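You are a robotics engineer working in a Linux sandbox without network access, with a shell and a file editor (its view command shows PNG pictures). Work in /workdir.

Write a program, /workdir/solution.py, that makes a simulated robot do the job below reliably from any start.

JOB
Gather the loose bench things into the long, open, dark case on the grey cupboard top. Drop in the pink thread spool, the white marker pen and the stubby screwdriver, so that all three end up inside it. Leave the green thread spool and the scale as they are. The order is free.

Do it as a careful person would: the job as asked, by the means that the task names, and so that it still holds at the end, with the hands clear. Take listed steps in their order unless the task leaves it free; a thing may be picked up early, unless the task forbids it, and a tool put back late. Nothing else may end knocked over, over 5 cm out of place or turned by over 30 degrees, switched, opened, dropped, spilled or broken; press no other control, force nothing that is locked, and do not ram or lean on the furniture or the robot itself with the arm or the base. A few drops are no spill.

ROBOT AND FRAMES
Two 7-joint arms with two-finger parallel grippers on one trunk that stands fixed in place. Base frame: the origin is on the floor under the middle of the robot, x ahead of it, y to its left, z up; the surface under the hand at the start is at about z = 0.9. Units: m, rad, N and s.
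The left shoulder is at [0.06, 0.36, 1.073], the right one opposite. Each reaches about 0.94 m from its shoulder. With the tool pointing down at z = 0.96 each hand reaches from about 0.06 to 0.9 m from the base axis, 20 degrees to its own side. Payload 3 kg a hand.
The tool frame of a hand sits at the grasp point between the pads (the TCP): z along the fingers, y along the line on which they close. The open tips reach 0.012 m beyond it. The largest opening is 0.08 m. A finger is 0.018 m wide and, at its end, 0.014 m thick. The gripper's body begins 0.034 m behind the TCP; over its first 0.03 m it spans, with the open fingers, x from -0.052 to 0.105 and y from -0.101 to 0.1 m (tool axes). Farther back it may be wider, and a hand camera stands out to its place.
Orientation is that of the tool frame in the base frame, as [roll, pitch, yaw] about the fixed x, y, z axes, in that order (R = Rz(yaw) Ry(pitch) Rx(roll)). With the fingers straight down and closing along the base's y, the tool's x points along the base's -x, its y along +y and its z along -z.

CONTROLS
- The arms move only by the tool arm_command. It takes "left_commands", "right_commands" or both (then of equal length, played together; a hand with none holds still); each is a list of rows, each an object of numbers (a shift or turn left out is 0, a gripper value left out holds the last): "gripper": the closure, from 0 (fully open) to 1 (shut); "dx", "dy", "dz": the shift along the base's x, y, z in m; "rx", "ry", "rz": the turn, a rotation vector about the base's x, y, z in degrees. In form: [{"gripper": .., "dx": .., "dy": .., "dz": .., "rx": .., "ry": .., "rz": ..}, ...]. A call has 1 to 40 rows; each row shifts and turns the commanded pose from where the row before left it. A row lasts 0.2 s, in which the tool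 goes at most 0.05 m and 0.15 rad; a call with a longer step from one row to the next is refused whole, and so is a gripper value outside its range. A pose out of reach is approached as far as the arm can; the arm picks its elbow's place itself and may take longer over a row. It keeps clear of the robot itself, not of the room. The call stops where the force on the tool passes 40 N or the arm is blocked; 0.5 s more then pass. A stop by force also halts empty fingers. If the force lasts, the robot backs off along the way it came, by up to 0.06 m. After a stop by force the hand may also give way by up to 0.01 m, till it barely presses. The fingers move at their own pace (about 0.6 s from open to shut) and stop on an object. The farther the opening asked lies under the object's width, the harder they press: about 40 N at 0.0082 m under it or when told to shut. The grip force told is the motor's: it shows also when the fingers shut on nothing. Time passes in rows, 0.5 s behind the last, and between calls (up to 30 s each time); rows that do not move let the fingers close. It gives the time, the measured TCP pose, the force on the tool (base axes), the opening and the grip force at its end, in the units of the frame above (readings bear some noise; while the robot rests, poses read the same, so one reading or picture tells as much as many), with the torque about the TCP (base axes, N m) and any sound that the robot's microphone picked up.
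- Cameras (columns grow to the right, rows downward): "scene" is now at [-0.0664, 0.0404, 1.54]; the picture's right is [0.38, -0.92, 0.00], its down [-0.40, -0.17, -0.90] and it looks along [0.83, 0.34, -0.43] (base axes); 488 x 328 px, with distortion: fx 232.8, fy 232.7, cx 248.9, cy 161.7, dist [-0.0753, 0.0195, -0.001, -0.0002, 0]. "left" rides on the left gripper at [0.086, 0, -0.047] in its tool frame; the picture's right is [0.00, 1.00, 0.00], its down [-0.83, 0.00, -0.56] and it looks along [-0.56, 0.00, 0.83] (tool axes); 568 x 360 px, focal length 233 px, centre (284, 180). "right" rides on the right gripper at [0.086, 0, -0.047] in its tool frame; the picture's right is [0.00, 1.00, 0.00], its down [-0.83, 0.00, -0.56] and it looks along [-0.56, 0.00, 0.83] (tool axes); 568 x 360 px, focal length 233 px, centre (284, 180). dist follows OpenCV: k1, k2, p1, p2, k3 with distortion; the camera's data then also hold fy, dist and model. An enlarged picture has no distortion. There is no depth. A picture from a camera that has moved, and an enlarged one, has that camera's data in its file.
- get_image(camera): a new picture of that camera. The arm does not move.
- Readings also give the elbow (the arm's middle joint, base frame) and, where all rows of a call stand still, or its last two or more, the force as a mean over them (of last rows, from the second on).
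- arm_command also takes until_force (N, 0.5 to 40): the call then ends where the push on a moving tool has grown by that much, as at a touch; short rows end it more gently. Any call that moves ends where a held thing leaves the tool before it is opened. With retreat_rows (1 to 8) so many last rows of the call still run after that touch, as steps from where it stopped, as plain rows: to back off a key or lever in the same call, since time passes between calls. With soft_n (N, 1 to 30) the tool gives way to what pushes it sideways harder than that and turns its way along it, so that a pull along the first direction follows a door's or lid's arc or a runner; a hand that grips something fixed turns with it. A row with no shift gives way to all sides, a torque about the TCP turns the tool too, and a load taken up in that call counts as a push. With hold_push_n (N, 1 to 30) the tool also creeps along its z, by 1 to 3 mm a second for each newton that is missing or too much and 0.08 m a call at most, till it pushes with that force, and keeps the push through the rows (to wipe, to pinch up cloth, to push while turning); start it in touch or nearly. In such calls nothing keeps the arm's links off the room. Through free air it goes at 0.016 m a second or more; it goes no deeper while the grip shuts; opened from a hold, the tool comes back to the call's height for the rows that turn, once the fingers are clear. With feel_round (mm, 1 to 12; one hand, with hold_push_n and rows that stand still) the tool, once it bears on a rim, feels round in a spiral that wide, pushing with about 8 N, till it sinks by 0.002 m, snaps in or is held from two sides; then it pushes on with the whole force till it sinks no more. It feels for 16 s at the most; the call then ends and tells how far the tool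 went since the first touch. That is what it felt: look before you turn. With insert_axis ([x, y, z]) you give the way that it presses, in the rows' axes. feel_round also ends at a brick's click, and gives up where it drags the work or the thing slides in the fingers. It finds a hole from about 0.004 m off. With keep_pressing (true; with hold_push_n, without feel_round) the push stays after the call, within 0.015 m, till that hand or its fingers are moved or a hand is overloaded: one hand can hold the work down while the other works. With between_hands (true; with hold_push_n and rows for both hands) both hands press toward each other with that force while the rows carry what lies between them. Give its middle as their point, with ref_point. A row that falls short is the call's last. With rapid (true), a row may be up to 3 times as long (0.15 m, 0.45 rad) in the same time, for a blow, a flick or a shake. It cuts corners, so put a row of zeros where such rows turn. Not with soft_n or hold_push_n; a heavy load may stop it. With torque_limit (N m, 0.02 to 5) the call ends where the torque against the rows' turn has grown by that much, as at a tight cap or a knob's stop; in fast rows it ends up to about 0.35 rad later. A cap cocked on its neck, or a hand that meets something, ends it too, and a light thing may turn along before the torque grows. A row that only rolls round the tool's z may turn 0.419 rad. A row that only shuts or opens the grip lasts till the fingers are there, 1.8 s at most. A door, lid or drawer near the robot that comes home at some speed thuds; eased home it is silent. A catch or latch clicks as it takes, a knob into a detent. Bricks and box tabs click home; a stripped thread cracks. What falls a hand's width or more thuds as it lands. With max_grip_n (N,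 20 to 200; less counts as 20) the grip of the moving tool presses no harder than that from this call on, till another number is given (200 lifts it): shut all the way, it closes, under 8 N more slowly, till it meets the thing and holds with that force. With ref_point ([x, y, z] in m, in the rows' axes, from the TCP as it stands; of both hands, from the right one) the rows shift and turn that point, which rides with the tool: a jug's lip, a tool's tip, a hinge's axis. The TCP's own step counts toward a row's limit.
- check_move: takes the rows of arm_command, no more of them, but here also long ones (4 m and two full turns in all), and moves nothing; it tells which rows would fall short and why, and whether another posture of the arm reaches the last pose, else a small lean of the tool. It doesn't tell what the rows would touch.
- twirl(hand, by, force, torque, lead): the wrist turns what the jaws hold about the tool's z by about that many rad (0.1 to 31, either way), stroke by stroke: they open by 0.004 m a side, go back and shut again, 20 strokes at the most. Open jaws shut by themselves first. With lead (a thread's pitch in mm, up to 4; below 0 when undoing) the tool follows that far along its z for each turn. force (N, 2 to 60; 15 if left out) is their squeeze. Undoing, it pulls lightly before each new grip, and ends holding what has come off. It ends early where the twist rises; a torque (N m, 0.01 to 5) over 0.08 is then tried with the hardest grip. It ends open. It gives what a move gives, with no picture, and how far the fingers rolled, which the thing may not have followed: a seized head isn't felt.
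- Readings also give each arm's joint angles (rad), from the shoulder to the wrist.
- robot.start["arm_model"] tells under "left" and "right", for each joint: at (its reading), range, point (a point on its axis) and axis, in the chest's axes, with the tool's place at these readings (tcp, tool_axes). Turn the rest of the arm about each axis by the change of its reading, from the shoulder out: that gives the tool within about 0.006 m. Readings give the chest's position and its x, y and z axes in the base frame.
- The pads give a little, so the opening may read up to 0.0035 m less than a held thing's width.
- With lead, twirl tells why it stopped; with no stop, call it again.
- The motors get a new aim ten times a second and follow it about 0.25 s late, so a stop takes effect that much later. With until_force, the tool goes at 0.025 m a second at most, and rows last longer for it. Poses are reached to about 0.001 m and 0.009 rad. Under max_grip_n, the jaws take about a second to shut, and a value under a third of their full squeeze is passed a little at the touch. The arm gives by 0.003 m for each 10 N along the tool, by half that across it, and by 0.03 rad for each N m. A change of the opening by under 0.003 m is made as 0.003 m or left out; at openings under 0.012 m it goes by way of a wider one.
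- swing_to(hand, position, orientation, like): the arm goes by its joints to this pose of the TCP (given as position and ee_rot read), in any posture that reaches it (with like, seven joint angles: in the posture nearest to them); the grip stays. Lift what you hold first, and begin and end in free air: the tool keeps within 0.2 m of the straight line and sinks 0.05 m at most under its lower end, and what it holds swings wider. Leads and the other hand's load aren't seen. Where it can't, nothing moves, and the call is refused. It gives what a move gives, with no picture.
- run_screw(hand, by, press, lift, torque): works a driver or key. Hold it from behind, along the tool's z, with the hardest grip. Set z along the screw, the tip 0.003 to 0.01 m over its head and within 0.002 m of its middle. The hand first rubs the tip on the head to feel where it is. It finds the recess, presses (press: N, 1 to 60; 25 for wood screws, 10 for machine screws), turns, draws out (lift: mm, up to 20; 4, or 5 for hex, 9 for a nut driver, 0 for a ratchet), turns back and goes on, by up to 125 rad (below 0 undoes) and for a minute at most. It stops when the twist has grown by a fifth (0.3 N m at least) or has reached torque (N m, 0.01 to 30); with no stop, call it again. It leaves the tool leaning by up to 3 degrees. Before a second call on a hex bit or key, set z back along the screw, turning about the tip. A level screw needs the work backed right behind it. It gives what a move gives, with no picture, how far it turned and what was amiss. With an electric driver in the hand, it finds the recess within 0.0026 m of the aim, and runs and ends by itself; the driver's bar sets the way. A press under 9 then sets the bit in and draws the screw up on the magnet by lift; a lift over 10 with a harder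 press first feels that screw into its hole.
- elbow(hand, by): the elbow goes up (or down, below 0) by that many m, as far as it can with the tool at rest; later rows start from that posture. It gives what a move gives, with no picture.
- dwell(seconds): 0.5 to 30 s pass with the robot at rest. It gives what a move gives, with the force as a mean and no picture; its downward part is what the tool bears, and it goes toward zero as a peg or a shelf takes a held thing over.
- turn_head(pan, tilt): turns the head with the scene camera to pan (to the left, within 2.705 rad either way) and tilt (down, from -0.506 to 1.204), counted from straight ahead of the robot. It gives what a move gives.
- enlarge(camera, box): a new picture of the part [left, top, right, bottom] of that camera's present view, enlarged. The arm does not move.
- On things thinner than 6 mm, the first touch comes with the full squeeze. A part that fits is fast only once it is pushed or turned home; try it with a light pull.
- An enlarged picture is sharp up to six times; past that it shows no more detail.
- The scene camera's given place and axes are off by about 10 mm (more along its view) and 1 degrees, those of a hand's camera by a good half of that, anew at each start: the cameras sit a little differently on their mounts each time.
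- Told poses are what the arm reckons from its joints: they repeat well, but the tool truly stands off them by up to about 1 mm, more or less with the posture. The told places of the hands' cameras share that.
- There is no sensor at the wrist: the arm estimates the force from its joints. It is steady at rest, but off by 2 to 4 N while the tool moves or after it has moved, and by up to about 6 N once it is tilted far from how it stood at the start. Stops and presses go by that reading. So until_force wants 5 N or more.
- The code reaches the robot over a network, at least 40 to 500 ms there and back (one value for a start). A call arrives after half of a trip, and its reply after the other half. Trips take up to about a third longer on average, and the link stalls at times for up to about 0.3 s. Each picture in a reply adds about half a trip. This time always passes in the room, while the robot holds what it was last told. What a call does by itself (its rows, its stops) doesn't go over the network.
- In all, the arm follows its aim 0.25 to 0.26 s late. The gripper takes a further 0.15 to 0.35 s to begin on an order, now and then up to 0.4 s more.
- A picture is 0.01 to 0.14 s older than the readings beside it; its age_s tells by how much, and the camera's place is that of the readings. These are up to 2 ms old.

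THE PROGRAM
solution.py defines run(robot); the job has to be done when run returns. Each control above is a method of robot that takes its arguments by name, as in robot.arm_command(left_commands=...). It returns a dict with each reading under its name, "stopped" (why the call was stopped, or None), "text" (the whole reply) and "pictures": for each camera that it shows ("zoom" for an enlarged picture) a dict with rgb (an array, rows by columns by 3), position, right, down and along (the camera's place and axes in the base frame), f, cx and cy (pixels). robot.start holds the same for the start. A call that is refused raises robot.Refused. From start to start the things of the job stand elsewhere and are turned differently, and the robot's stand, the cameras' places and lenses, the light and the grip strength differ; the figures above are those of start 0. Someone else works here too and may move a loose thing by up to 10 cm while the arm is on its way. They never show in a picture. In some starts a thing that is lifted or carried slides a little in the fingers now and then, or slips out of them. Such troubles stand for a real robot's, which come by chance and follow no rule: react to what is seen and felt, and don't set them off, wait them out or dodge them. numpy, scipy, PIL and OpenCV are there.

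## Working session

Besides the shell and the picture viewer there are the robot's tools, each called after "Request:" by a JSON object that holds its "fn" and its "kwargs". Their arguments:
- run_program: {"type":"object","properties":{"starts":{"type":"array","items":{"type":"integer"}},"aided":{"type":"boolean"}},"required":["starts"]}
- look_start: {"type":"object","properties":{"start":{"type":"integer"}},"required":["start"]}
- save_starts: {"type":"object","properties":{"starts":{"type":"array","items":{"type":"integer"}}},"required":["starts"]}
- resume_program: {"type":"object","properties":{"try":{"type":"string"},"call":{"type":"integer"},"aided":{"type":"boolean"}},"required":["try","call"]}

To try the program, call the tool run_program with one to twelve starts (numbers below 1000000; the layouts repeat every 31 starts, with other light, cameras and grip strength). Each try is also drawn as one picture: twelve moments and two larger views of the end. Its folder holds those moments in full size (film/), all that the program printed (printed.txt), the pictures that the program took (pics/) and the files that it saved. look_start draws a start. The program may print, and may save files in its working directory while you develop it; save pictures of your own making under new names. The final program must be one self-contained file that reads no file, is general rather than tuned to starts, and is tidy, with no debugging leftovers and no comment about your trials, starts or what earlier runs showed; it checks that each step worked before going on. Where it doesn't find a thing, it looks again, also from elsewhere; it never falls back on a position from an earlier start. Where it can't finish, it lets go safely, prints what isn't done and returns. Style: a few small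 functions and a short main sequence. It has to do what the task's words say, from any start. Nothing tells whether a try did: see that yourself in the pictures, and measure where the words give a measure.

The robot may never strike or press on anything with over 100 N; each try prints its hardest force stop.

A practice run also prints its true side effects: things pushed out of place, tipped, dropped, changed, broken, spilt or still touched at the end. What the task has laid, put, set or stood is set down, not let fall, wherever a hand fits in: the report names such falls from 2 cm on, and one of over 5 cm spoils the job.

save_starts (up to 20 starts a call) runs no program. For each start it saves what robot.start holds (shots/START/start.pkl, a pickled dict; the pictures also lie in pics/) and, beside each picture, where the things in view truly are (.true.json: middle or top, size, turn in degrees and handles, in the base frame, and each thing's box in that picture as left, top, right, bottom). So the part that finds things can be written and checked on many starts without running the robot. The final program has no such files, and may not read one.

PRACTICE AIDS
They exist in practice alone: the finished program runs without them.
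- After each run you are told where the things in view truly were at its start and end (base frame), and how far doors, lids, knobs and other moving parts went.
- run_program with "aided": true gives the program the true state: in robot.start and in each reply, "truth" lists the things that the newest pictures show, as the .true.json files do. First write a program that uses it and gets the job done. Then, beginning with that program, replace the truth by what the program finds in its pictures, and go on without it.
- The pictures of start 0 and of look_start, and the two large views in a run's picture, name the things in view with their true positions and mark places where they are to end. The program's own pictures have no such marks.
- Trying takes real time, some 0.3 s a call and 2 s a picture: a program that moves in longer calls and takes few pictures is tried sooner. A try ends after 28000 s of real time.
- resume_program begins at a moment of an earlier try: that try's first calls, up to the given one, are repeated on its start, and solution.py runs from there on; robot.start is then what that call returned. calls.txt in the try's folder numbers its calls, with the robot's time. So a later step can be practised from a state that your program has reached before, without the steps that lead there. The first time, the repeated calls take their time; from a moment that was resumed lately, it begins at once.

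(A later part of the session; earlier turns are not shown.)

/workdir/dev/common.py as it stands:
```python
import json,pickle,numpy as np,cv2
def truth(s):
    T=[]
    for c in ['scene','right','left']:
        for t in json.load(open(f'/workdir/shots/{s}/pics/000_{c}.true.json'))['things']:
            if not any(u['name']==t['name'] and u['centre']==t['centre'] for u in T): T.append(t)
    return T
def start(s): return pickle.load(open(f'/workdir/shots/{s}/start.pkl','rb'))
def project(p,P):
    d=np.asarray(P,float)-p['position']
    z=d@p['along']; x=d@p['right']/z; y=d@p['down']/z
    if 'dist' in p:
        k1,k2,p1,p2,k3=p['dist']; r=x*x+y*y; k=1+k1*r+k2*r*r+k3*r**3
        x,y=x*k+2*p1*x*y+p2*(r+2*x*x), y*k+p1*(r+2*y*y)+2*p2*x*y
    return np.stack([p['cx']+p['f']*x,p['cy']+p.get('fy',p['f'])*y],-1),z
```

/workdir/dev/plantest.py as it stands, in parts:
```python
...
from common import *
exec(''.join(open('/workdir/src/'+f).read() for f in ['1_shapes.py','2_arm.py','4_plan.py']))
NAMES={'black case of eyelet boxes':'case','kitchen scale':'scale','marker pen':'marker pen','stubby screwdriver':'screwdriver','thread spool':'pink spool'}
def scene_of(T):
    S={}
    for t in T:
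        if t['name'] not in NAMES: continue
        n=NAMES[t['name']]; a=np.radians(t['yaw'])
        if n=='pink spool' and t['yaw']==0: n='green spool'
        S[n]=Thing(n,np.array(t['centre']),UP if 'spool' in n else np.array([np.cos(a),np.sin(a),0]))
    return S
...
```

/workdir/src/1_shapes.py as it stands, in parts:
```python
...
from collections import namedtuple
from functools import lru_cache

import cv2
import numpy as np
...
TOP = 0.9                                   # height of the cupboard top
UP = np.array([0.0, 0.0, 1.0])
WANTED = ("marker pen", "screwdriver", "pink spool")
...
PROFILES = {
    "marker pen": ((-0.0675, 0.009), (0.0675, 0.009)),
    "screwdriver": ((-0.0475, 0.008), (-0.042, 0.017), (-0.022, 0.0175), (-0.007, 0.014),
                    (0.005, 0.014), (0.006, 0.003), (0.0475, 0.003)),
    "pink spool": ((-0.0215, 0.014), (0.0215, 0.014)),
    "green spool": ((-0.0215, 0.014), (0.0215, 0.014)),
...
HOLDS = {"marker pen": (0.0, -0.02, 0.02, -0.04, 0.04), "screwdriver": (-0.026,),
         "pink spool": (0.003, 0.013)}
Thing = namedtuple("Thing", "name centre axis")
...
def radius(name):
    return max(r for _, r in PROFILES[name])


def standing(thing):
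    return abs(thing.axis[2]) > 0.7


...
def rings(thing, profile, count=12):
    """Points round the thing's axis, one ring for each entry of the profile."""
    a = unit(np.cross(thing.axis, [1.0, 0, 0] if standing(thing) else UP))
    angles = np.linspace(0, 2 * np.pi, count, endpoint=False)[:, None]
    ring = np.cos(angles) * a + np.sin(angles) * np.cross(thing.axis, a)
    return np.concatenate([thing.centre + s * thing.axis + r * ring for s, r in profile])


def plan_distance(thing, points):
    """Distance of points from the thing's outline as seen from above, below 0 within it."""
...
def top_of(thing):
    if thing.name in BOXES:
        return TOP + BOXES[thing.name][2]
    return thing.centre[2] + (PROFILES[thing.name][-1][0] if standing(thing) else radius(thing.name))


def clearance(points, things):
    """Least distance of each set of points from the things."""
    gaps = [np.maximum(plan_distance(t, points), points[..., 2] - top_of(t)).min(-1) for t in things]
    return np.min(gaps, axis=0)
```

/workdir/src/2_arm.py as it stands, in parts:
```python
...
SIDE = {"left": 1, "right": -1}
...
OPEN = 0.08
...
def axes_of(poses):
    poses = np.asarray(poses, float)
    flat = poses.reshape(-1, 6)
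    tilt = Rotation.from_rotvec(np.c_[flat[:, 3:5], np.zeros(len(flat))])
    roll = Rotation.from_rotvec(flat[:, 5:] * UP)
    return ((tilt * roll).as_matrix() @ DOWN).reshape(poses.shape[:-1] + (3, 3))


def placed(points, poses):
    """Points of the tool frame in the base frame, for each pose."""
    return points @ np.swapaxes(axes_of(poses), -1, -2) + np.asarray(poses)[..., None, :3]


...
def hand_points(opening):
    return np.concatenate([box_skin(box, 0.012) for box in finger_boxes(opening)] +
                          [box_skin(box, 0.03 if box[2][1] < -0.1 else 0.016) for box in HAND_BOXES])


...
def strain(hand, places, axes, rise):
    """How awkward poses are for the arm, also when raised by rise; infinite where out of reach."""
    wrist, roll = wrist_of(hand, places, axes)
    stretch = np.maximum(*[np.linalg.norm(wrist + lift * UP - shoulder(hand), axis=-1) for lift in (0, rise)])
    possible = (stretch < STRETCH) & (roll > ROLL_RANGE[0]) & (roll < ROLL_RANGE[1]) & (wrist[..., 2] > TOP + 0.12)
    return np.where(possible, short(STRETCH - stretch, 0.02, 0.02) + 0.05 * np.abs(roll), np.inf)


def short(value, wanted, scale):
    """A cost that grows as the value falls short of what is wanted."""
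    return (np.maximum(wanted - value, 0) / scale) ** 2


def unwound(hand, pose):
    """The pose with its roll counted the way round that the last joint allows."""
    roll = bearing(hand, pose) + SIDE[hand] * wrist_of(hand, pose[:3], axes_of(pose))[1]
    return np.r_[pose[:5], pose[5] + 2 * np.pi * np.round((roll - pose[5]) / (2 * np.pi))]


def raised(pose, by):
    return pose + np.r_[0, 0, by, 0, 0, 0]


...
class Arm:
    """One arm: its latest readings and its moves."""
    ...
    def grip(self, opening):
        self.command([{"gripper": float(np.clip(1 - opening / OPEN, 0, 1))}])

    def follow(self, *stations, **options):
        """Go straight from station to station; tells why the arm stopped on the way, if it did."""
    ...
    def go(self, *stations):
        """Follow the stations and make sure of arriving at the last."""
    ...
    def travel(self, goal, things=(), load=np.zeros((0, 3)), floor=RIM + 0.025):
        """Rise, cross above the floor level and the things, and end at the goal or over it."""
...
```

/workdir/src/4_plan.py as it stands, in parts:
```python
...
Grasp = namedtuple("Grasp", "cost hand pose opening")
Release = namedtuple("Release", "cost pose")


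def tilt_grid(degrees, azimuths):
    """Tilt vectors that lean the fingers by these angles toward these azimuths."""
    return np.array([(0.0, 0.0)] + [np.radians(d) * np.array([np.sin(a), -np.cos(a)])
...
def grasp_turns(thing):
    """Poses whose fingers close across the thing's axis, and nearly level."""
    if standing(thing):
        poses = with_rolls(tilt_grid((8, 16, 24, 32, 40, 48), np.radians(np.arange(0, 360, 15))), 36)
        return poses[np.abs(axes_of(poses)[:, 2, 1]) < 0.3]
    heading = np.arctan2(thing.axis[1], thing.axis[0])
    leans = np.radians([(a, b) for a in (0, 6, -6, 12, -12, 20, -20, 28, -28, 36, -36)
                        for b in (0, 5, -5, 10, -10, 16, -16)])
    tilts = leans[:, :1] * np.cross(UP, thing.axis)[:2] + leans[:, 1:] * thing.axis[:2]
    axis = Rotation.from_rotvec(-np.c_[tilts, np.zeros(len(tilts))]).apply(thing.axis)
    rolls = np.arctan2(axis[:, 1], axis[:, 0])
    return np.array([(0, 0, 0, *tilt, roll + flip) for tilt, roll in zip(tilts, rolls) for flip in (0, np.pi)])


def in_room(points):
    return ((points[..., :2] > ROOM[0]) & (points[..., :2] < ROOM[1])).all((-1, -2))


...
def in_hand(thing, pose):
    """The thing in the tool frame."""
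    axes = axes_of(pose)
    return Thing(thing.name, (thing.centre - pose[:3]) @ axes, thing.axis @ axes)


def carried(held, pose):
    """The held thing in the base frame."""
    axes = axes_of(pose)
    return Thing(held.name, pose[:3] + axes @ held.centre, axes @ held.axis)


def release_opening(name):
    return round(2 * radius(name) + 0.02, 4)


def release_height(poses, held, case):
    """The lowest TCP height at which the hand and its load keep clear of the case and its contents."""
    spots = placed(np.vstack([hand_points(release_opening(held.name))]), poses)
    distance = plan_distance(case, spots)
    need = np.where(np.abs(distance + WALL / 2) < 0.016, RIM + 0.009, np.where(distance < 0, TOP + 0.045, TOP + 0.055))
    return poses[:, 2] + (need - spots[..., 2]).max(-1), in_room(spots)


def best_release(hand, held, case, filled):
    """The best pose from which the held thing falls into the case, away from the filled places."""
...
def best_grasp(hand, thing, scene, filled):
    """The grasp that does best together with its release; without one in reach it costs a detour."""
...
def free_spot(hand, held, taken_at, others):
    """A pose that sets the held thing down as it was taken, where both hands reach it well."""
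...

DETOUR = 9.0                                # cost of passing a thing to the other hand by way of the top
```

```bash
cd /workdir/src; python3 - <<'E'
s=open('4_plan.py').read()
s=s.replace('''DETOUR = 9.0                                # cost of passing a thing to the other hand by way of the top


''','''def pushes(thing):
    """Ways to push the thing: direction, how far its rear lies behind the centre, the fingers' opening."""
    width = radius(thing.name)
    if standing(thing):
        return [(np.array([np.cos(a), np.sin(a), 0]), width, 0.012) for a in np.radians(np.arange(0, 360, 15))]
    length = PROFILES[thing.name][-1][0]
    return [push for sign in (1, -1) for push in ((sign * np.cross(UP, thing.axis), width, 0.4 * length),
                                                  (sign * thing.axis, length, 0.0))]


def elbow_room(thing, others):
    """How much room the thing has; the tall case must be farther off than the low things."""
    points = rings(thing, PROFILES[thing.name] + ((0.0, 0.0),))
    return sum(min(plan_distance(t, points).min(), 0.115 if t.name == "case" else 0.04) for t in others)


def best_rake(hand, thing, others):
    """The best way to draw a hemmed-in thing into the open with the sides of the fingertips."""
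    best = None
    middle = thing.centre + (0 if standing(thing) else HOLDS[thing.name][0]) * thing.axis
    for (way, rear, opening), reach in product(pushes(thing), (0.03, 0.05, 0.07, 0.09)):
        course = [thing._replace(centre=thing.centre + share * reach * way) for share in (0, 0.33, 0.67, 1)]
        gaps = [clearance(rings(t, PROFILES[t.name] + ((0.0, 0.0),)), others) for t in course]
        outside = [np.abs(np.clip(t.centre[:2], *INNER_TOP) - t.centre[:2]).sum() for t in course]
        gain = elbow_room(course[-1], others) - elbow_room(thing, others)
        if gain < 0.01 or min(gaps[1:]) < min(gaps[0] - 0.002, 0.02) or outside[-1] > outside[0]:
            continue
        points = hand_points(round(opening, 4))
        poses = np.array([(0, 0, 0, *(np.radians(lean) * np.cross(UP, way)[:2]), np.arctan2(way[1], way[0]) + flip)
                          for lean in (0, 12, -12, 24, -24, 36, -36) for flip in (0, np.pi)])
        spots = placed(points, poses)
        poses[:, 2] = TOP + 0.003 - spots[..., 2].min(1)
        low = spots[..., 2] + poses[:, 2:3] < top_of(thing) + 0.003
        front = np.where(low, spots @ way, -np.inf).max(1)
        behind = (middle - thing.centre) * (abs(way @ thing.axis) < 0.5) - (rear + 0.007 + front)[:, None] * way
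        poses[:, :2] = (thing.centre + behind)[:, :2]
        shift = np.r_[(reach + 0.007) * way, 0, 0, 0]
        stations = np.array([poses + share * shift for share in (0, 0.33, 0.67, 1)])
        spots = placed(points, stations)
        gap = clearance(spots, others).min(0)
        cost = (strain(hand, stations[..., :3], axes_of(stations), 0.06).max(0) + short(gap, 0.015, 0.006)
                + (np.hypot(*poses[:, 3:5].T) / 0.6) ** 2 + 10 * reach - 50 * gain)
        cost[(gap < 0.003) | ~in_room(spots).all(0)] = np.inf
        if cost.min() < (best.cost if best else np.inf):
            best = Rake(cost.min(), hand, unwound(hand, poses[cost.argmin()]), opening, shift)
    return best


''')
s=s.replace('''Release = namedtuple("Release", "cost pose")
''','''Release = namedtuple("Release", "cost pose")
Rake = namedtuple("Rake", "cost hand pose opening shift")
DETOUR = 7.5                                # cost of passing a thing to the other hand by way of the top
INNER_TOP = ((0.58, -0.2), (0.9, 0.2))      # things are set down or pushed to here, far from the edges
''')
s=s.replace("    heading = np.arctan2(thing.axis[1], thing.axis[0])\n","")
s=s.replace("np.vstack([hand_points(release_opening(held.name))])","hand_points(release_opening(held.name))")
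open('4_plan.py','w').write(s)
s=open('1_shapes.py').read()
s=s.replace("from functools import lru_cache\n","from functools import lru_cache\nfrom itertools import product\n")
open('1_shapes.py','w').write(s)
E
cat > 5_main.py <<'E'
# ---------------------------------------------------------------- the job

def home_pose(hand):
    """Out of the other hand's way, with the whole top in view."""
    return np.array([0.5, 0.25 * SIDE[hand], 1.33, 0.0, -0.14, -0.15 * SIDE[hand]])


def others_than(name, scene):
    return [thing for thing in scene.values() if thing.name != name]


def holds(arm, name):
    return 1.1 * radius(name) < arm.width < 2 * radius(name) + 0.008


def survey(arms):
    for arm in arms.values():
        if np.abs(arm.pose - home_pose(arm.hand)).max() > 0.02:
            arm.travel(home_pose(arm.hand))
    return find_things([look(arm) for arm in arms.values()])


def approach(arm, name, scene, filled, grasp):
    """Hover over the thing until a close look agrees with the grasp; None if it has gone."""
    for _ in range(3):
        arm.travel(raised(grasp.pose, 0.1))
        seen = find_things([look(arm)], scene)
        scene.update(seen)
        former, grasp = grasp, name in seen and best_grasp(arm.hand, scene[name], scene, filled)
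        if not grasp:
            return None
        if np.linalg.norm((grasp.pose - former.pose)[:3]) < 0.03 and np.abs(grasp.pose - former.pose)[3:].max() < 0.8:
            return grasp
    return None


def pick_up(arm, name, grasp):
    arm.grip(grasp.opening)
    arm.travel(raised(grasp.pose, 0.06), floor=TOP + 0.055)
    look(arm)
    if not arm.follow(grasp.pose, until_force=9):
        look(arm)
        arm.grip(0.0)
        print(name, "width", arm.width, arm.pose - grasp.pose)
        if holds(arm, name):
            return True
    print("pick failed", arm.reply["stopped"], arm.pose - grasp.pose)
    arm.grip(grasp.opening)
    return False


def drop_in(arm, held, scene, filled, release):
    load = rings(held, PROFILES[held.name])
    arm.travel(raised(release.pose, 0.05), others_than(held.name, scene), load, TOP + 0.06)
    print("over the case", arm.width)
    scene.update(case=find_things([look(arm)], scene).get("case", scene["case"]))
    arm.go(raised(release.pose, 0.02))
    stopped = arm.follow(release.pose, until_force=9)
    print("release", stopped, arm.width, arm.pose - release.pose, arm.reply[f"{arm.hand}_wrist_force"])
    arm.grip(release_opening(held.name))
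    print(arm.reply["text"][-200:])
    arm.travel(raised(release.pose, 0.06))
    look(arm)
    filled.append(carried(held, release.pose).centre)


def set_down(arm, held, scene, grasp):
    others = others_than(held.name, scene)
    spot = free_spot(arm.hand, held, grasp.pose, others)
    arm.travel(raised(spot, 0.03), others, rings(held, PROFILES[held.name]), TOP + 0.06)
    arm.follow(spot, until_force=7)
    arm.grip(release_opening(held.name))


def rake_out(arm, rake):
    arm.grip(rake.opening)
    arm.travel(raised(rake.pose, 0.06))
    if not arm.follow(rake.pose, until_force=9):
        print("rake", arm.follow(rake.pose + rake.shift, until_force=9))


def fetch(arm, name, scene, filled, grasp):
    grasp = approach(arm, name, scene, filled, grasp)
    if not grasp or not pick_up(arm, name, grasp):
        return
    held = in_hand(scene[name], arm.pose)
    release = best_release(arm.hand, held, scene["case"], filled)
    print(name, grasp, release)
    if release and release.cost < DETOUR:
        drop_in(arm, held, scene, filled, release)
    else:
        set_down(arm, held, scene, grasp)


def run(robot):
    arms = {hand: Arm(robot, hand) for hand in SIDE}
    filled = []
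    for _ in range(10):
        scene = survey(arms)
        todo = [name for name in WANTED if name in scene]
        if not todo:
            break
        options = [(grasp, name) for name in todo for hand in SIDE
                   if (grasp := best_grasp(hand, scene[name], scene, filled))]
        grasp, name = min(options, key=lambda o: o[0].cost + 0.7 * WANTED.index(o[1]), default=(None, None))
        try:
            if grasp and grasp.cost < 14:
                fetch(arms[grasp.hand], name, scene, filled, grasp)
            else:
                rakes = [rake for name in todo for hand in SIDE if (rake := best_rake(hand, scene[name], others_than(name, scene)))]
                rake = min(rakes, key=lambda r: r.cost)
                print(rake)
                rake_out(arms[rake.hand], rake)
        except Blocked as why:
            print(why)
        for arm in arms.values():
            if np.abs(arm.pose - home_pose(arm.hand)).max() > 0.02:
                arm.travel(raised(arm.pose, 0.01))
                arm.grip(OPEN)
E
cat > ../dev/truth_eyes.py <<'E'
import pickle
np.set_printoptions(precision=3,suppress=True,linewidth=200)
NAMES={'black case of eyelet boxes':'case','kitchen scale':'scale','marker pen':'marker pen','stubby screwdriver':'screwdriver','thread spool':'pink spool'}
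LOG=[]
GREEN={0.907:(0.96,-0.2),0.878:(0.93,-0.2),0.834:(0.91,-0.2),0.779:(0.86,-0.05)}
def look(arm):
    r=arm.robot.get_image(camera=arm.hand)
    LOG.append(dict(hand=arm.hand,pic=r['pictures'][arm.hand],truth=r['truth'],reply={k:v for k,v in arm.reply.items() if k not in('pictures','truth','text')}))
    pickle.dump(LOG,open('log.pkl','wb'))
    return r['truth']
def find_things(views,known=None):
    S={}
    for t in sum(views,[]):
        if t['name'] not in NAMES: continue
        n=NAMES[t['name']]; a=np.radians(t['yaw'])
        if n=='pink spool' and t['yaw']==0 and t['centre'][0]>0.8: n='green spool'
        S[n]=Thing(n,np.array(t['centre']),UP if 'spool' in n and t['tilt']<45 else np.array([np.cos(a),np.sin(a),0]))
        if n=='pink spool' and t['centre'][0] in GREEN: S.setdefault('green spool',Thing('green spool',np.r_[GREEN[t['centre'][0]],0.921],UP))
    case=S.get('case') or (known or {}).get('case')
    print('see',{n:t.centre for n,t in S.items()})
    return {n:t for n,t in S.items() if n not in WANTED or plan_distance(case,t.centre)>0}

E
cd ..; cat src/1_shapes.py src/2_arm.py dev/truth_eyes.py src/4_plan.py src/5_main.py > solution.py; python3 - <<'E'
import sys; sys.argv=sys.argv[:1]
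exec(open('/workdir/dev/plantest.py').read().split("if __name__")[0])
np.set_printoptions(precision=3,suppress=True)
for s,n in ((19,'marker pen'),(27,'marker pen'),(29,'marker pen'),(7,'pink spool'),(17,'marker pen')):
    S=scene_of(truth(s))
    if s in GREEN: S['green spool']=Thing('green spool',np.r_[GREEN[s],0.921],UP)
    if s==27: del S['pink spool']
    for h in SIDE:
        t0=time.time(); print(s,best_rake(h,S[n],[t for t in S.values() if t.name!=n]),time.time()-t0)
E
```

```text
19 None 0.03627347946166992
19 None 0.028436660766601562
27 None 0.040673017501831055
27 None 0.04541587829589844
29 Rake(cost=np.float64(-0.038726428072160424), hand='left', pose=array([ 0.698,  0.201,  0.917,  0.022, -0.208,  0.105]), opening=0.027000000000000003, shift=array([-0.037, -0.004,  0.   ,  0.   ,  0.   ,  0.   ])) 0.025933265686035156
29 Rake(cost=np.float64(2.748318240587408), hand='right', pose=array([ 0.699,  0.201,  0.918,  0.044, -0.417,  3.246]), opening=0.027000000000000003, shift=array([-0.037, -0.004,  0.   ,  0.   ,  0.   ,  0.   ])) 0.0347445011138916
7 None 0.16453027725219727
7 None 0.10254645347595215
17 Rake(cost=np.float64(1.622088358043014), hand='left', pose=array([ 0.578, -0.171,  0.917,  0.026, -0.208,  0.122]), opening=0.0, shift=array([0.076, 0.009, 0.   , 0.   , 0.   , 0.   ])) 0.02095818519592285
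17 Rake(cost=np.float64(1.22018433417254), hand='right', pose=array([ 0.58 , -0.171,  0.915, -0.   ,  0.   ,  0.122]), opening=0.0, shift=array([0.076, 0.009, 0.   , 0.   , 0.   , 0.   ])) 0.020525693893432617
```

Request:
{"fn": "run_program", "kwargs": {"starts": [0,1,19,4], "aided": true}}

```text
start 0: the program ran to its end; ended at 187 s after 79 calls; force stops 0; side effects: none; picture: runs/005_start0/film.png
truly, at the start (base frame, m): thread spool middle [0.608, 0.0, 0.921], turned -39.0 degrees; black case of eyelet boxes middle [0.942, 0.127, 0.943], turned 123.0 degrees; marker pen middle [0.684, 0.297, 0.909], turned 140.0 degrees; stubby screwdriver middle [0.769, 0.044, 0.916], turned 72.0 degrees; kitchen scale tare button middle [0.634, -0.285, 0.919], slid to -0.0 (shut 0.0, open 0.002); kitchen scale middle [0.72, -0.23, 0.909], turned -90.0 degrees
truly, at the end (base frame, m): black case of eyelet boxes middle [0.942, 0.127, 0.943], turned 123.0 degrees; marker pen middle [0.919, 0.17, 0.912], turned 115.0 degrees; stubby screwdriver middle [0.918, 0.235, 0.918], turned 109.0 degrees; kitchen scale tare button middle [0.634, -0.285, 0.919], slid to -0.0 (shut 0.0, open 0.002)
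truly, parts that move: kitchen scale tare button slides from 0 (shut) to 2 (open) mm: -0 at the start, -0 to -0 on the way, -0 at the end; packing cupboard door turns from 0 (shut) to 108 (open) degrees: 0 at the start, 0 to 0 on the way, 0 at the end
72, 0.913]), 'screwdriver': array([0.769, 0.044, 0.916]), 'scale': array([ 0.72 , -0.23 ,  0.909]), 'green spool': array([ 0.969, -0.15 ,  0.921])}
screwdriver width 0.0344 [-0.    -0.001  0.     0.001 -0.004 -0.005]
screwdriver Grasp(cost=np.float64(4.188540219701159), hand='left', pose=array([ 0.76 ,  0.019,  0.92 ,  0.172, -0.148,  1.266]), opening=0.069) Release(cost=np.float64(3.683430355472986), pose=array([ 0.9  ,  0.198,  1.004, -0.009, -0.611, -3.403]))
over the case 0.0341
see {'pink spool': array([0.608, 0.   , 0.921]), 'case': array([0.942, 0.127, 0.943]), 'marker pen': array([0.914, 0.172, 0.913]), 'screwdriver': array([0.885, 0.206, 1.048]), 'green spool': array([ 0.969, -0.15 ,  0.921])}
release None 0.0341 [ 0.    -0.001  0.     0.003 -0.005 -0.   ] [0.3, -2.4, -0.4]
398]
left joints allow a turn about the tool's z of: [0.873, -5.585]
chest position: [-0.0, -0.0, 1.0731]
chest axes: [[1.0, 0.0, 0.0], [0.0, 1.0, 0.0], [0.0, 0.0, 1.0]]
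head pan, tilt: [0.393, 0.449]
see {'pink spool': array([0.608, 0.   , 0.921]), 'case': array([0.942, 0.127, 0.943]), 'marker pen': array([0.912, 0.167, 0.913]), 'screwdriver': array([0.918, 0.235, 0.918])}
see {'pink spool': array([0.608, 0.   , 0.921]), 'case': array([0.942, 0.127, 0.943]), 'marker pen': array([0.912, 0.167, 0.913]), 'screwdriver': array([0.918, 0.235, 0.918]), 'scale': array([ 0.72 , -0.23 ,  0.909]), 'green spool': array([ 0.969, -0.15 ,  0.921])}
pink spool width 0.0161 [-0.    -0.     0.     0.001 -0.001  0.006]
pink spool Grasp(cost=np.float64(4.366635668677604), hand='left', pose=array([ 0.608,  0.   ,  0.924,  0.   ,  0.   , -0.524]), opening=0.062) Release(cost=np.float64(4.353426887415373), pose=array([ 0.928,  0.134,  1.   , -0.353, -0.642,  0.393]))
over the case 0.0161
see {'pink spool': array([0.931, 0.135, 1.05 ]), 'case': array([0.942, 0.127, 0.943]), 'marker pen': array([0.912, 0.167, 0.913]), 'screwdriver': array([0.918, 0.235, 0.918]), 'green spool': array([ 0.969, -0.15 ,  0.921]), 'scale': array([ 0.72 , -0.23 ,  0.909])}
release None 0.0161 [-0.001  0.     0.001  0.004  0.001 -0.   ] [-1.3, -1.5, 0.7]
1.398]
left joints allow a turn about the tool's z of: [3.84, -1.92]
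chest position: [-0.0, -0.0, 1.0731]
chest axes: [[1.0, 0.0, 0.0], [0.0, 1.0, 0.0], [0.0, 0.0, 1.0]]
head pan, tilt: [0.393, 0.449]
see {'pink spool': array([0.969, 0.052, 0.918]), 'case': array([0.942, 0.127, 0.943]), 'marker pen': array([0.919, 0.17 , 0.912]), 'screwdriver': array([0.918, 0.235, 0.918])}

start 1: the program ran to its end; ended at 164 s after 81 calls; force stops 0; side effects: none; picture: runs/005_start1/film.png
truly, at the start (base frame, m): thread spool middle [0.696, 0.02, 0.921], turned -121.0 degrees; black case of eyelet boxes middle [0.965, 0.132, 0.943], turned 79.0 degrees; marker pen middle [0.544, 0.25, 0.909], turned -171.0 degrees; stubby screwdriver middle [0.772, 0.209, 0.916], turned -73.0 degrees; kitchen scale tare button middle [0.584, -0.285, 0.919], slid to -0.0 (shut 0.0, open 0.002); kitchen scale middle [0.67, -0.23, 0.909], turned -90.0 degrees
truly, at the end (base frame, m): thread spool middle [0.996, 0.18, 0.918], turned -87.0 degrees; black case of eyelet boxes middle [0.967, 0.132, 0.943], turned 80.0 degrees; kitchen scale tare button middle [0.584, -0.285, 0.919], slid to -0.0 (shut 0.0, open 0.002)
truly, parts that move: kitchen scale tare button slides from 0 (shut) to 2 (open) mm: -0 at the start, -0 to -0 on the way, -0 at the end
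0.02 , 0.921]), 'case': array([0.965, 0.132, 0.943]), 'marker pen': array([0.97 , 0.178, 0.913]), 'screwdriver': array([0.772, 0.209, 0.916]), 'green spool': array([ 0.928, -0.15 ,  0.921])}
screwdriver width 0.0351 [ 0.    -0.    -0.001  0.    -0.    -0.001]
screwdriver Grasp(cost=np.float64(5.257463913035403), hand='left', pose=array([ 0.764,  0.234,  0.916, -0.334, -0.102, -1.274]), opening=0.069) Release(cost=np.float64(4.966821012653432), pose=array([ 0.953,  0.1  ,  1.016, -0.239, -0.948, -3.272]))
over the case 0.0351
see {'pink spool': array([0.696, 0.02 , 0.921]), 'case': array([0.965, 0.132, 0.943]), 'marker pen': array([0.97 , 0.178, 0.913]), 'screwdriver': array([0.947, 0.099, 1.06 ]), 'green spool': array([ 0.928, -0.15 ,  0.921])}
release None 0.0351 [ 0.     0.001 -0.001 -0.005  0.001  0.   ] [0.8, -0.7, 1.2]
81]
left joints allow a turn about the tool's z of: [1.047, -5.411]
chest position: [-0.0001, -0.0, 1.073]
chest axes: [[1.0, 0.0, 0.0], [0.0, 1.0, 0.0], [0.0, 0.0, 1.0]]
head pan, tilt: [0.29, 0.731]
see {'pink spool': array([0.696, 0.02 , 0.921]), 'case': array([0.968, 0.132, 0.943]), 'marker pen': array([0.94 , 0.188, 0.912]), 'screwdriver': array([0.948, 0.128, 0.916])}
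see {'pink spool': array([0.696, 0.02 , 0.921]), 'case': array([0.968, 0.132, 0.943]), 'marker pen': array([0.94 , 0.188, 0.912]), 'screwdriver': array([0.948, 0.128, 0.916]), 'scale': array([ 0.67 , -0.23 ,  0.909]), 'green spool': array([ 0.928, -0.15 ,  0.921])}
pink spool width 0.0159 [-0.     0.    -0.001 -0.003 -0.003 -0.001]
pink spool Grasp(cost=np.float64(5.886340120541575), hand='left', pose=array([ 0.696,  0.02 ,  0.924,  0.   ,  0.   , -0.524]), opening=0.062) Release(cost=np.float64(5.943764010055155), pose=array([ 0.979,  0.239,  1.008, -0.002, -0.977, -3.272]))
over the case 0.0159
see {'pink spool': array([0.983, 0.24 , 1.059]), 'case': array([0.968, 0.132, 0.943]), 'marker pen': array([0.94 , 0.188, 0.912]), 'screwdriver': array([0.948, 0.128, 0.916]), 'green spool': array([ 0.928, -0.15 ,  0.921])}
release None 0.0159 [-0.     0.    -0.    -0.    -0.004 -0.002] [-0.1, -1.9, 1.5]
81]
left joints allow a turn about the tool's z of: [1.047, -5.411]
chest position: [-0.0001, -0.0, 1.073]
chest axes: [[1.0, 0.0, 0.0], [0.0, 1.0, 0.0], [0.0, 0.0, 1.0]]
head pan, tilt: [0.29, 0.731]
see {'pink spool': array([0.996, 0.18 , 0.918]), 'case': array([0.967, 0.132, 0.943]), 'marker pen': array([0.939, 0.188, 0.912]), 'screwdriver': array([0.948, 0.128, 0.916])}

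start 19: the program ran to its end; ended at 191 s after 87 calls; force stops 0; side effects: none; picture: runs/005_start19/film.png
truly, at the start (base frame, m): thread spool middle [0.556, -0.01, 0.921], turned -19.0 degrees; black case of eyelet boxes middle [0.919, 0.089, 0.943], turned 90.0 degrees; marker pen middle [0.784, 0.046, 0.909], turned 85.0 degrees; stubby screwdriver middle [0.641, 0.059, 0.916], turned 22.0 degrees; kitchen scale tare button middle [0.584, -0.335, 0.919], slid to -0.0 (shut 0.0, open 0.002); kitchen scale middle [0.67, -0.28, 0.909], turned -90.0 degrees
truly, at the end (base frame, m): black case of eyelet boxes middle [0.921, 0.09, 0.943], turned 90.0 degrees; stubby screwdriver middle [0.921, 0.197, 0.918], turned -132.0 degrees; kitchen scale tare button middle [0.584, -0.335, 0.919], slid to -0.0 (shut 0.0, open 0.002)
truly, parts that move: kitchen scale tare button slides from 0 (shut) to 2 (open) mm: -0 at the start, -0 to -0 on the way, -0 at the end; packing cupboard door turns from 0 (shut) to 108 (open) degrees: 0 at the start, 0 to 0 on the way, 0 at the end
ase': array([0.921, 0.09 , 0.943]), 'marker pen': array([0.784, 0.046, 0.909]), 'screwdriver': array([0.921, 0.197, 0.918]), 'green spool': array([ 0.943, -0.2  ,  0.921])}
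release None 0.0162 [-0.    -0.     0.     0.006 -0.003  0.   ] [0.3, -2.6, 0.7]
8]
left joints allow a turn about the tool's z of: [1.222, -4.538]
chest position: [-0.0001, -0.0, 1.073]
chest axes: [[1.0, 0.0, 0.0], [0.0, 1.0, 0.0], [0.0, 0.0, 1.0]]
head pan, tilt: [0.342, 0.682]
see {'pink spool': array([0.907, 0.119, 0.925]), 'green spool': array([ 0.96 , -0.2  ,  0.921]), 'case': array([0.921, 0.09 , 0.943]), 'marker pen': array([0.784, 0.046, 0.909]), 'screwdriver': array([0.921, 0.197, 0.918])}
Rake(cost=np.float64(-1.6269675630819802), hand='left', pose=array([ 0.81 ,  0.044,  0.917, -0.018, -0.209, -0.087]), opening=0.027000000000000003, shift=array([-0.057,  0.005,  0.   ,  0.   ,  0.   ,  0.   ]))
rake None
see {'pink spool': array([0.907, 0.119, 0.925]), 'green spool': array([ 0.96 , -0.2  ,  0.921]), 'case': array([0.921, 0.09 , 0.943]), 'marker pen': array([0.735, 0.048, 0.908]), 'screwdriver': array([0.921, 0.197, 0.918])}
see {'pink spool': array([0.907, 0.119, 0.925]), 'green spool': array([ 0.943, -0.2  ,  0.921]), 'case': array([0.921, 0.09 , 0.943]), 'marker pen': array([0.735, 0.048, 0.908]), 'screwdriver': array([0.921, 0.197, 0.918]), 'scale': array([ 0.67 , -0.28 ,  0.909])}
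marker pen width 0.016 [ 0.001 -0.     0.     0.009 -0.002 -0.003]
marker pen Grasp(cost=np.float64(5.213157381804334), hand='left', pose=array([ 0.735,  0.048,  0.914,  0.   ,  0.   , -1.641]), opening=0.052) Release(cost=np.float64(5.023163423595541), pose=array([ 0.905,  0.032,  1.023, -0.256, -0.816, -1.44 ]))
over the case 0.0158
see {'pink spool': array([0.907, 0.119, 0.925]), 'green spool': array([ 0.943, -0.2  ,  0.921]), 'case': array([0.921, 0.09 , 0.943]), 'marker pen': array([0.908, 0.029, 1.068]), 'screwdriver': array([0.921, 0.197, 0.918]), 'scale': array([ 0.67 , -0.28 ,  0.909])}
release None 0.0158 [ 0.     0.    -0.     0.     0.001  0.004] [0.4, -1.8, -0.5]
8]
left joints allow a turn about the tool's z of: [3.142, -3.316]
chest position: [-0.0001, -0.0, 1.073]
chest axes: [[1.0, 0.0, 0.0], [0.0, 1.0, 0.0], [0.0, 0.0, 1.0]]
head pan, tilt: [0.342, 0.682]
see {'pink spool': array([0.907, 0.119, 0.925]), 'green spool': array([ 0.96 , -0.2  ,  0.921]), 'case': array([0.921, 0.09 , 0.943]), 'marker pen': array([0.904, 0.011, 0.914]), 'screwdriver': array([0.921, 0.197, 0.918])}

start 4: the program crashed; ended at 164 s after 72 calls; force stops 0; side effects: none; picture: runs/005_start4/film.png
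truly, at the start (base frame, m): thread spool middle [0.867, -0.214, 0.921], turned -58.0 degrees; black case of eyelet boxes middle [0.98, 0.165, 0.943], turned -163.0 degrees; marker pen middle [0.634, 0.127, 0.909], turned -126.0 degrees; stubby screwdriver middle [0.716, -0.067, 0.916], turned -162.0 degrees; kitchen scale tare button middle [0.634, -0.385, 0.919], slid to -0.0 (shut 0.0, open 0.002); kitchen scale middle [0.72, -0.33, 0.909], turned -90.0 degrees
truly, at the end (base frame, m): thread spool middle [0.684, -0.169, 0.914], turned -100.0 degrees; black case of eyelet boxes middle [0.98, 0.166, 0.943], turned -163.0 degrees; marker pen middle [0.918, 0.148, 0.914], turned 0.0 degrees; stubby screwdriver middle [0.902, 0.174, 0.918], turned -174.0 degrees
truly, parts that move: kitchen scale tare button slides from 0 (shut) to 2 (open) mm: -0 at the start, -0 to -0 on the way, -0 at the end; packing cupboard door turns from 0 (shut) to 108 (open) degrees: 0 at the start, 0 to 0 on the way, 0 at the end
 -0.    -0.009  0.    -0.005] [0.8, -0.3, 0.7]
eft joints allow a turn about the tool's z of: [0.873, -5.411]
chest position: [-0.0001, 0.0002, 1.0732]
chest axes: [[1.0, 0.0, 0.0], [0.0, 1.0, 0.0], [0.0, 0.0, 1.0]]
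head pan, tilt: [-0.012, 0.682]
see {'pink spool': array([ 0.867, -0.214,  0.921]), 'case': array([0.98 , 0.166, 0.943]), 'marker pen': array([0.918, 0.148, 0.914]), 'screwdriver': array([0.902, 0.174, 0.918])}
see {'pink spool': array([ 0.867, -0.214,  0.921]), 'case': array([0.98 , 0.166, 0.943]), 'marker pen': array([0.918, 0.148, 0.914]), 'screwdriver': array([0.902, 0.174, 0.918]), 'green spool': array([ 0.997, -0.25 ,  0.921]), 'scale': array([ 0.72 , -0.33 ,  0.909])}
pink spool width 0.016 [-0.    -0.001  0.     0.005  0.     0.004]
pink spool Grasp(cost=np.float64(7.747414950351515), hand='right', pose=array([ 0.867, -0.214,  0.924,  0.   , -0.279,  0.   ]), opening=0.062) None
the right arm fell short: stopped in row 7 (right hand): the held thing left the tool; the commanded pose is now the measured one
see {'pink spool': array([ 0.683, -0.173,  0.914]), 'case': array([0.98 , 0.166, 0.943]), 'marker pen': array([0.918, 0.148, 0.914]), 'screwdriver': array([0.902, 0.174, 0.918])}
see {'pink spool': array([ 0.683, -0.173,  0.914]), 'case': array([0.98 , 0.166, 0.943]), 'marker pen': array([0.918, 0.148, 0.914]), 'screwdriver': array([0.902, 0.174, 0.918]), 'scale': array([ 0.72 , -0.33 ,  0.909]), 'green spool': array([ 0.997, -0.25 ,  0.921])}
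pink spool width 0.0432 [ 0.001  0.     0.    -0.     0.002 -0.   ]
pick failed None [ 0.001  0.     0.    -0.     0.002 -0.   ]
Traceback (most recent call last):
  File "solution.py", line 606, in run
    scene = survey(arms)
  File "solution.py", line 526, in survey
    arm.travel(home_pose(arm.hand))
    ~~~~~~~~~~^^^^^^^^^^^^^^^^^^^^^
  File "solution.py", line 268, in travel
    self.go(*[drawn_in(self.hand, pose) for pose in line])
    ~~~~~~~^^^^^^^^^^^^^^^^^^^^^^^^^^^^^^^^^^^^^^^^^^^^^^^
  File "solution.py", line 260, in go
    raise Blocked(f"the {self.hand} arm fell short: {stopped or 'out of reach'}")
<run_path>.Blocked: the left arm fell short: stopped in row 25 (left hand): the arm was blocked (forearm on something outside); the commanded pose is now the measured one
```

```bash
cd /workdir/runs; tail -22 005_start4/calls.txt | tr '\n' ';'; python3 - <<'E'
import pickle,numpy as np
for s in (4,0):
  print()
  for l in pickle.load(open(f'005_start{s}/log.pkl','rb')):
    h=l['hand']; r=l['reply']
    print(h,r['time'],r[h+'_position'],r[h+'_elbow'],r[h+'_joint angles'])
E
```

```text
51 114.7 s get_image;52 118.1 s arm_command;53 118.4 s get_image;54 120.4 s arm_command;55 122.9 s arm_command;56 124.3 s arm_command;57 126.0 s arm_command;58 131.6 s arm_command;59 131.9 s get_image;60 132.4 s get_image;61 141.4 s arm_command;62 141.7 s get_image;63 144.4 s arm_command;64 146.2 s arm_command;65 146.5 s get_image;66 149.9 s arm_command;67 150.3 s get_image;68 152.6 s arm_command;69 154.1 s arm_command;70 155.9 s arm_command;71 157.3 s arm_command;72 163.5 s arm_command;
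left 2.3 [0.5, 0.2494, 1.3292] [0.025, 0.3609, 1.3978] [0.176, -0.361, 0.066, 1.819, -0.01, 1.546, 0.089]
right 4.6 [0.4999, -0.2502, 1.3304] [0.026, -0.364, 1.3979] [0.211, -0.361, 0.037, 1.817, -0.019, 1.548, 0.091]
left 15.4 [0.6344, 0.128, 1.023] [0.2139, 0.312, 1.3569] [0.199, 0.264, 0.201, 1.854, -0.058, 1.031, 1.363]
left 19.7 [0.6335, 0.1267, 0.9745] [0.2281, 0.308, 1.3478] [0.209, 0.318, 0.19, 1.909, -0.084, 0.92, 1.384]
left 23.5 [0.6346, 0.1275, 0.9136] [0.252, 0.303, 1.3309] [0.216, 0.408, 0.178, 1.946, -0.098, 0.791, 1.391]
left 38.4 [0.908, 0.1436, 1.0608] [0.3591, 0.3202, 1.198] [-0.009, 0.955, 0.545, 0.927, -0.799, 0.829, -2.546]
left 44.9 [0.9078, 0.1443, 1.0602] [0.36, 0.321, 1.1969] [-0.021, 0.962, 0.571, 0.923, -0.827, 0.843, -2.531]
left 56.5 [0.4982, 0.2494, 1.3298] [0.016, 0.293, 1.39] [-0.449, -0.436, 0.518, 1.813, 0.201, 1.576, -0.093]
right 4.6 [0.4999, -0.2502, 1.3304] [0.026, -0.364, 1.3979] [0.211, -0.361, 0.037, 1.817, -0.019, 1.548, 0.091]
left 66.9 [0.7419, -0.0586, 1.0242] [0.334, 0.2341, 1.1991] [0.253, 0.972, 0.703, 0.88, -0.752, 1.354, -2.023]
left 71.2 [0.7405, -0.0599, 0.9757] [0.339, 0.242, 1.195] [0.227, 0.984, 0.682, 0.99, -0.77, 1.243, -1.97]
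left 75.0 [0.7405, -0.0587, 0.9157] [0.3471, 0.244, 1.1771] [0.222, 1.037, 0.648, 1.047, -0.792, 1.141, -1.937]
left 82.1 [0.9208, 0.1448, 1.0569] [0.37, 0.3678, 1.176] [-0.23, 1.075, 0.866, 0.991, -0.792, 0.621, -2.768]
left 89.0 [0.921, 0.1432, 1.0659] [0.3689, 0.3662, 1.1779] [-0.225, 1.072, 0.88, 0.976, -0.798, 0.644, -2.768]
left 100.9 [0.4987, 0.2503, 1.3311] [0.0219, 0.2261, 1.3692] [-0.878, -0.593, 0.754, 1.799, 0.421, 1.642, -0.269]
right 4.6 [0.4999, -0.2502, 1.3304] [0.026, -0.364, 1.3979] [0.211, -0.361, 0.037, 1.817, -0.019, 1.548, 0.091]
right 109.3 [0.8662, -0.2143, 1.0241] [0.3419, -0.3069, 1.2278] [0.185, 0.82, 0.007, 1.035, -0.073, 1.016, 0.222]
right 114.3 [0.8675, -0.2132, 0.9842] [0.3469, -0.306, 1.22] [0.182, 0.85, 0.009, 1.087, -0.07, 0.93, 0.225]
right 118.1 [0.8668, -0.2146, 0.9236] [0.355, -0.3051, 1.2018] [0.182, 0.908, 0.007, 1.141, -0.072, 0.819, 0.23]
left 100.9 [0.4987, 0.2503, 1.3311] [0.0219, 0.2261, 1.3692] [-0.878, -0.593, 0.754, 1.799, 0.421, 1.642, -0.269]
right 131.6 [0.5015, -0.2513, 1.3285] [0.026, -0.3661, 1.398] [0.23, -0.361, 0.023, 1.824, -0.03, 1.539, 0.103]
left 141.4 [0.6837, -0.1727, 1.0303] [0.2788, 0.1399, 1.1751] [-2.176, -1.056, 2.409, 0.724, 0.787, 1.36, -1.257]
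left 146.2 [0.6819, -0.1717, 0.9793] [0.266, 0.1281, 1.1758] [-2.115, -1.056, 2.405, 0.887, 0.822, 1.239, -1.319]
left 149.9 [0.6832, -0.1715, 0.92] [0.2668, 0.122, 1.1581] [-2.122, -1.103, 2.464, 0.937, 0.819, 1.134, -1.346]

left 3.0 [0.4996, 0.2498, 1.3302] [0.0223, 0.3469, 1.3971] [0.033, -0.365, 0.171, 1.817, 0.037, 1.548, 0.051]
right 5.9 [0.4997, -0.2496, 1.3297] [0.028, -0.3688, 1.398] [0.265, -0.358, -0.003, 1.817, -0.038, 1.552, 0.108]
left 17.7 [0.6843, 0.2974, 1.0241] [0.226, 0.3499, 1.3541] [0.01, 0.281, 0.098, 1.822, -0.033, 1.04, -0.578]
left 22.0 [0.6843, 0.2971, 0.9739] [0.2421, 0.3499, 1.3439] [0.012, 0.339, 0.096, 1.874, -0.04, 0.93, -0.572]
left 25.9 [0.6841, 0.2969, 0.9142] [0.2649, 0.349, 1.3271] [0.016, 0.424, 0.091, 1.911, -0.054, 0.806, -0.564]
left 38.3 [0.4998, 0.25, 1.3303] [0.0231, 0.3478, 1.397] [0.042, -0.365, 0.162, 1.815, 0.04, 1.55, 0.054]
right 5.9 [0.4997, -0.2496, 1.3297] [0.028, -0.3688, 1.398] [0.265, -0.358, -0.003, 1.817, -0.038, 1.552, 0.108]
left 49.4 [0.5884, 0.294, 1.0234] [0.1441, 0.35, 1.3878] [0.051, 0.007, 0.073, 2.19, -0.005, 0.944, -0.487]
left 53.6 [0.5886, 0.2936, 0.9739] [0.1658, 0.3479, 1.3819] [0.052, 0.079, 0.073, 2.241, -0.012, 0.822, -0.48]
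left 57.5 [0.5887, 0.2946, 0.9141] [0.199, 0.3471, 1.368] [0.052, 0.187, 0.072, 2.278, -0.019, 0.675, -0.471]
left 65.1 [0.9081, 0.1786, 1.0542] [0.3567, 0.31, 1.1991] [0.124, 0.92, 0.159, 0.874, -0.115, 0.871, -0.937]
left 72.5 [0.9058, 0.1783, 1.0643] [0.3539, 0.3101, 1.206] [0.126, 0.897, 0.159, 0.892, -0.119, 0.871, -0.932]
left 82.5 [0.499, 0.2509, 1.3311] [0.0221, 0.3529, 1.397] [0.089, -0.368, 0.129, 1.819, 0.019, 1.548, 0.066]
right 5.9 [0.4997, -0.2496, 1.3297] [0.028, -0.3688, 1.398] [0.265, -0.358, -0.003, 1.817, -0.038, 1.552, 0.108]
left 95.2 [0.7602, 0.0174, 1.0295] [0.3201, 0.2311, 1.2229] [0.408, 0.841, 0.185, 0.934, -0.365, 1.351, 1.864]
left 100.3 [0.7612, 0.0193, 0.9794] [0.322, 0.234, 1.222] [0.4, 0.846, 0.171, 1.054, -0.374, 1.22, 1.904]
left 104.2 [0.7601, 0.0176, 0.9205] [0.3289, 0.2299, 1.2053] [0.407, 0.901, 0.154, 1.105, -0.384, 1.121, 1.925]
left 119.9 [0.9, 0.1998, 1.0698] [0.3512, 0.3791, 1.219] [-0.267, 0.916, 0.794, 1.108, -0.958, 0.805, -2.782]
left 127.0 [0.8998, 0.1977, 1.0633] [0.3509, 0.3761, 1.22] [-0.251, 0.911, 0.766, 1.117, -0.948, 0.791, -2.779]
left 139.1 [0.5003, 0.2505, 1.3286] [0.019, 0.2428, 1.375] [-0.785, -0.548, 0.716, 1.808, 0.365, 1.611, -0.229]
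right 5.9 [0.4997, -0.2496, 1.3297] [0.028, -0.3688, 1.398] [0.265, -0.358, -0.003, 1.817, -0.038, 1.552, 0.108]
left 149.7 [0.608, 0.0014, 1.0231] [0.163, 0.1588, 1.3089] [-1.724, -0.606, 2.11, 1.67, 0.552, 1.189, -0.271]
left 155.3 [0.6083, 0.0, 0.9846] [0.1681, 0.151, 1.299] [-1.752, -0.639, 2.162, 1.709, 0.581, 1.115, -0.295]
left 159.3 [0.6076, -0.0001, 0.9242] [0.1761, 0.133, 1.2771] [-1.782, -0.723, 2.217, 1.747, 0.665, 1.021, -0.332]
left 167.7 [0.9285, 0.134, 1.0518] [0.3481, 0.2339, 1.163] [-2.532, -1.114, 2.307, 0.852, 1.21, 0.789, 0.178]
left 174.9 [0.9284, 0.1346, 1.0598] [0.348, 0.2349, 1.164] [-2.529, -1.115, 2.281, 0.838, 1.218, 0.813, 0.183]
left 185.1 [0.4995, 0.2511, 1.3303] [0.0222, 0.225, 1.3679] [-0.881, -0.597, 0.754, 1.803, 0.424, 1.635, -0.271]
right 5.9 [0.4997, -0.2496, 1.3297] [0.028, -0.3688, 1.398] [0.265, -0.358, -0.003, 1.817, -0.038, 1.552, 0.108]
```

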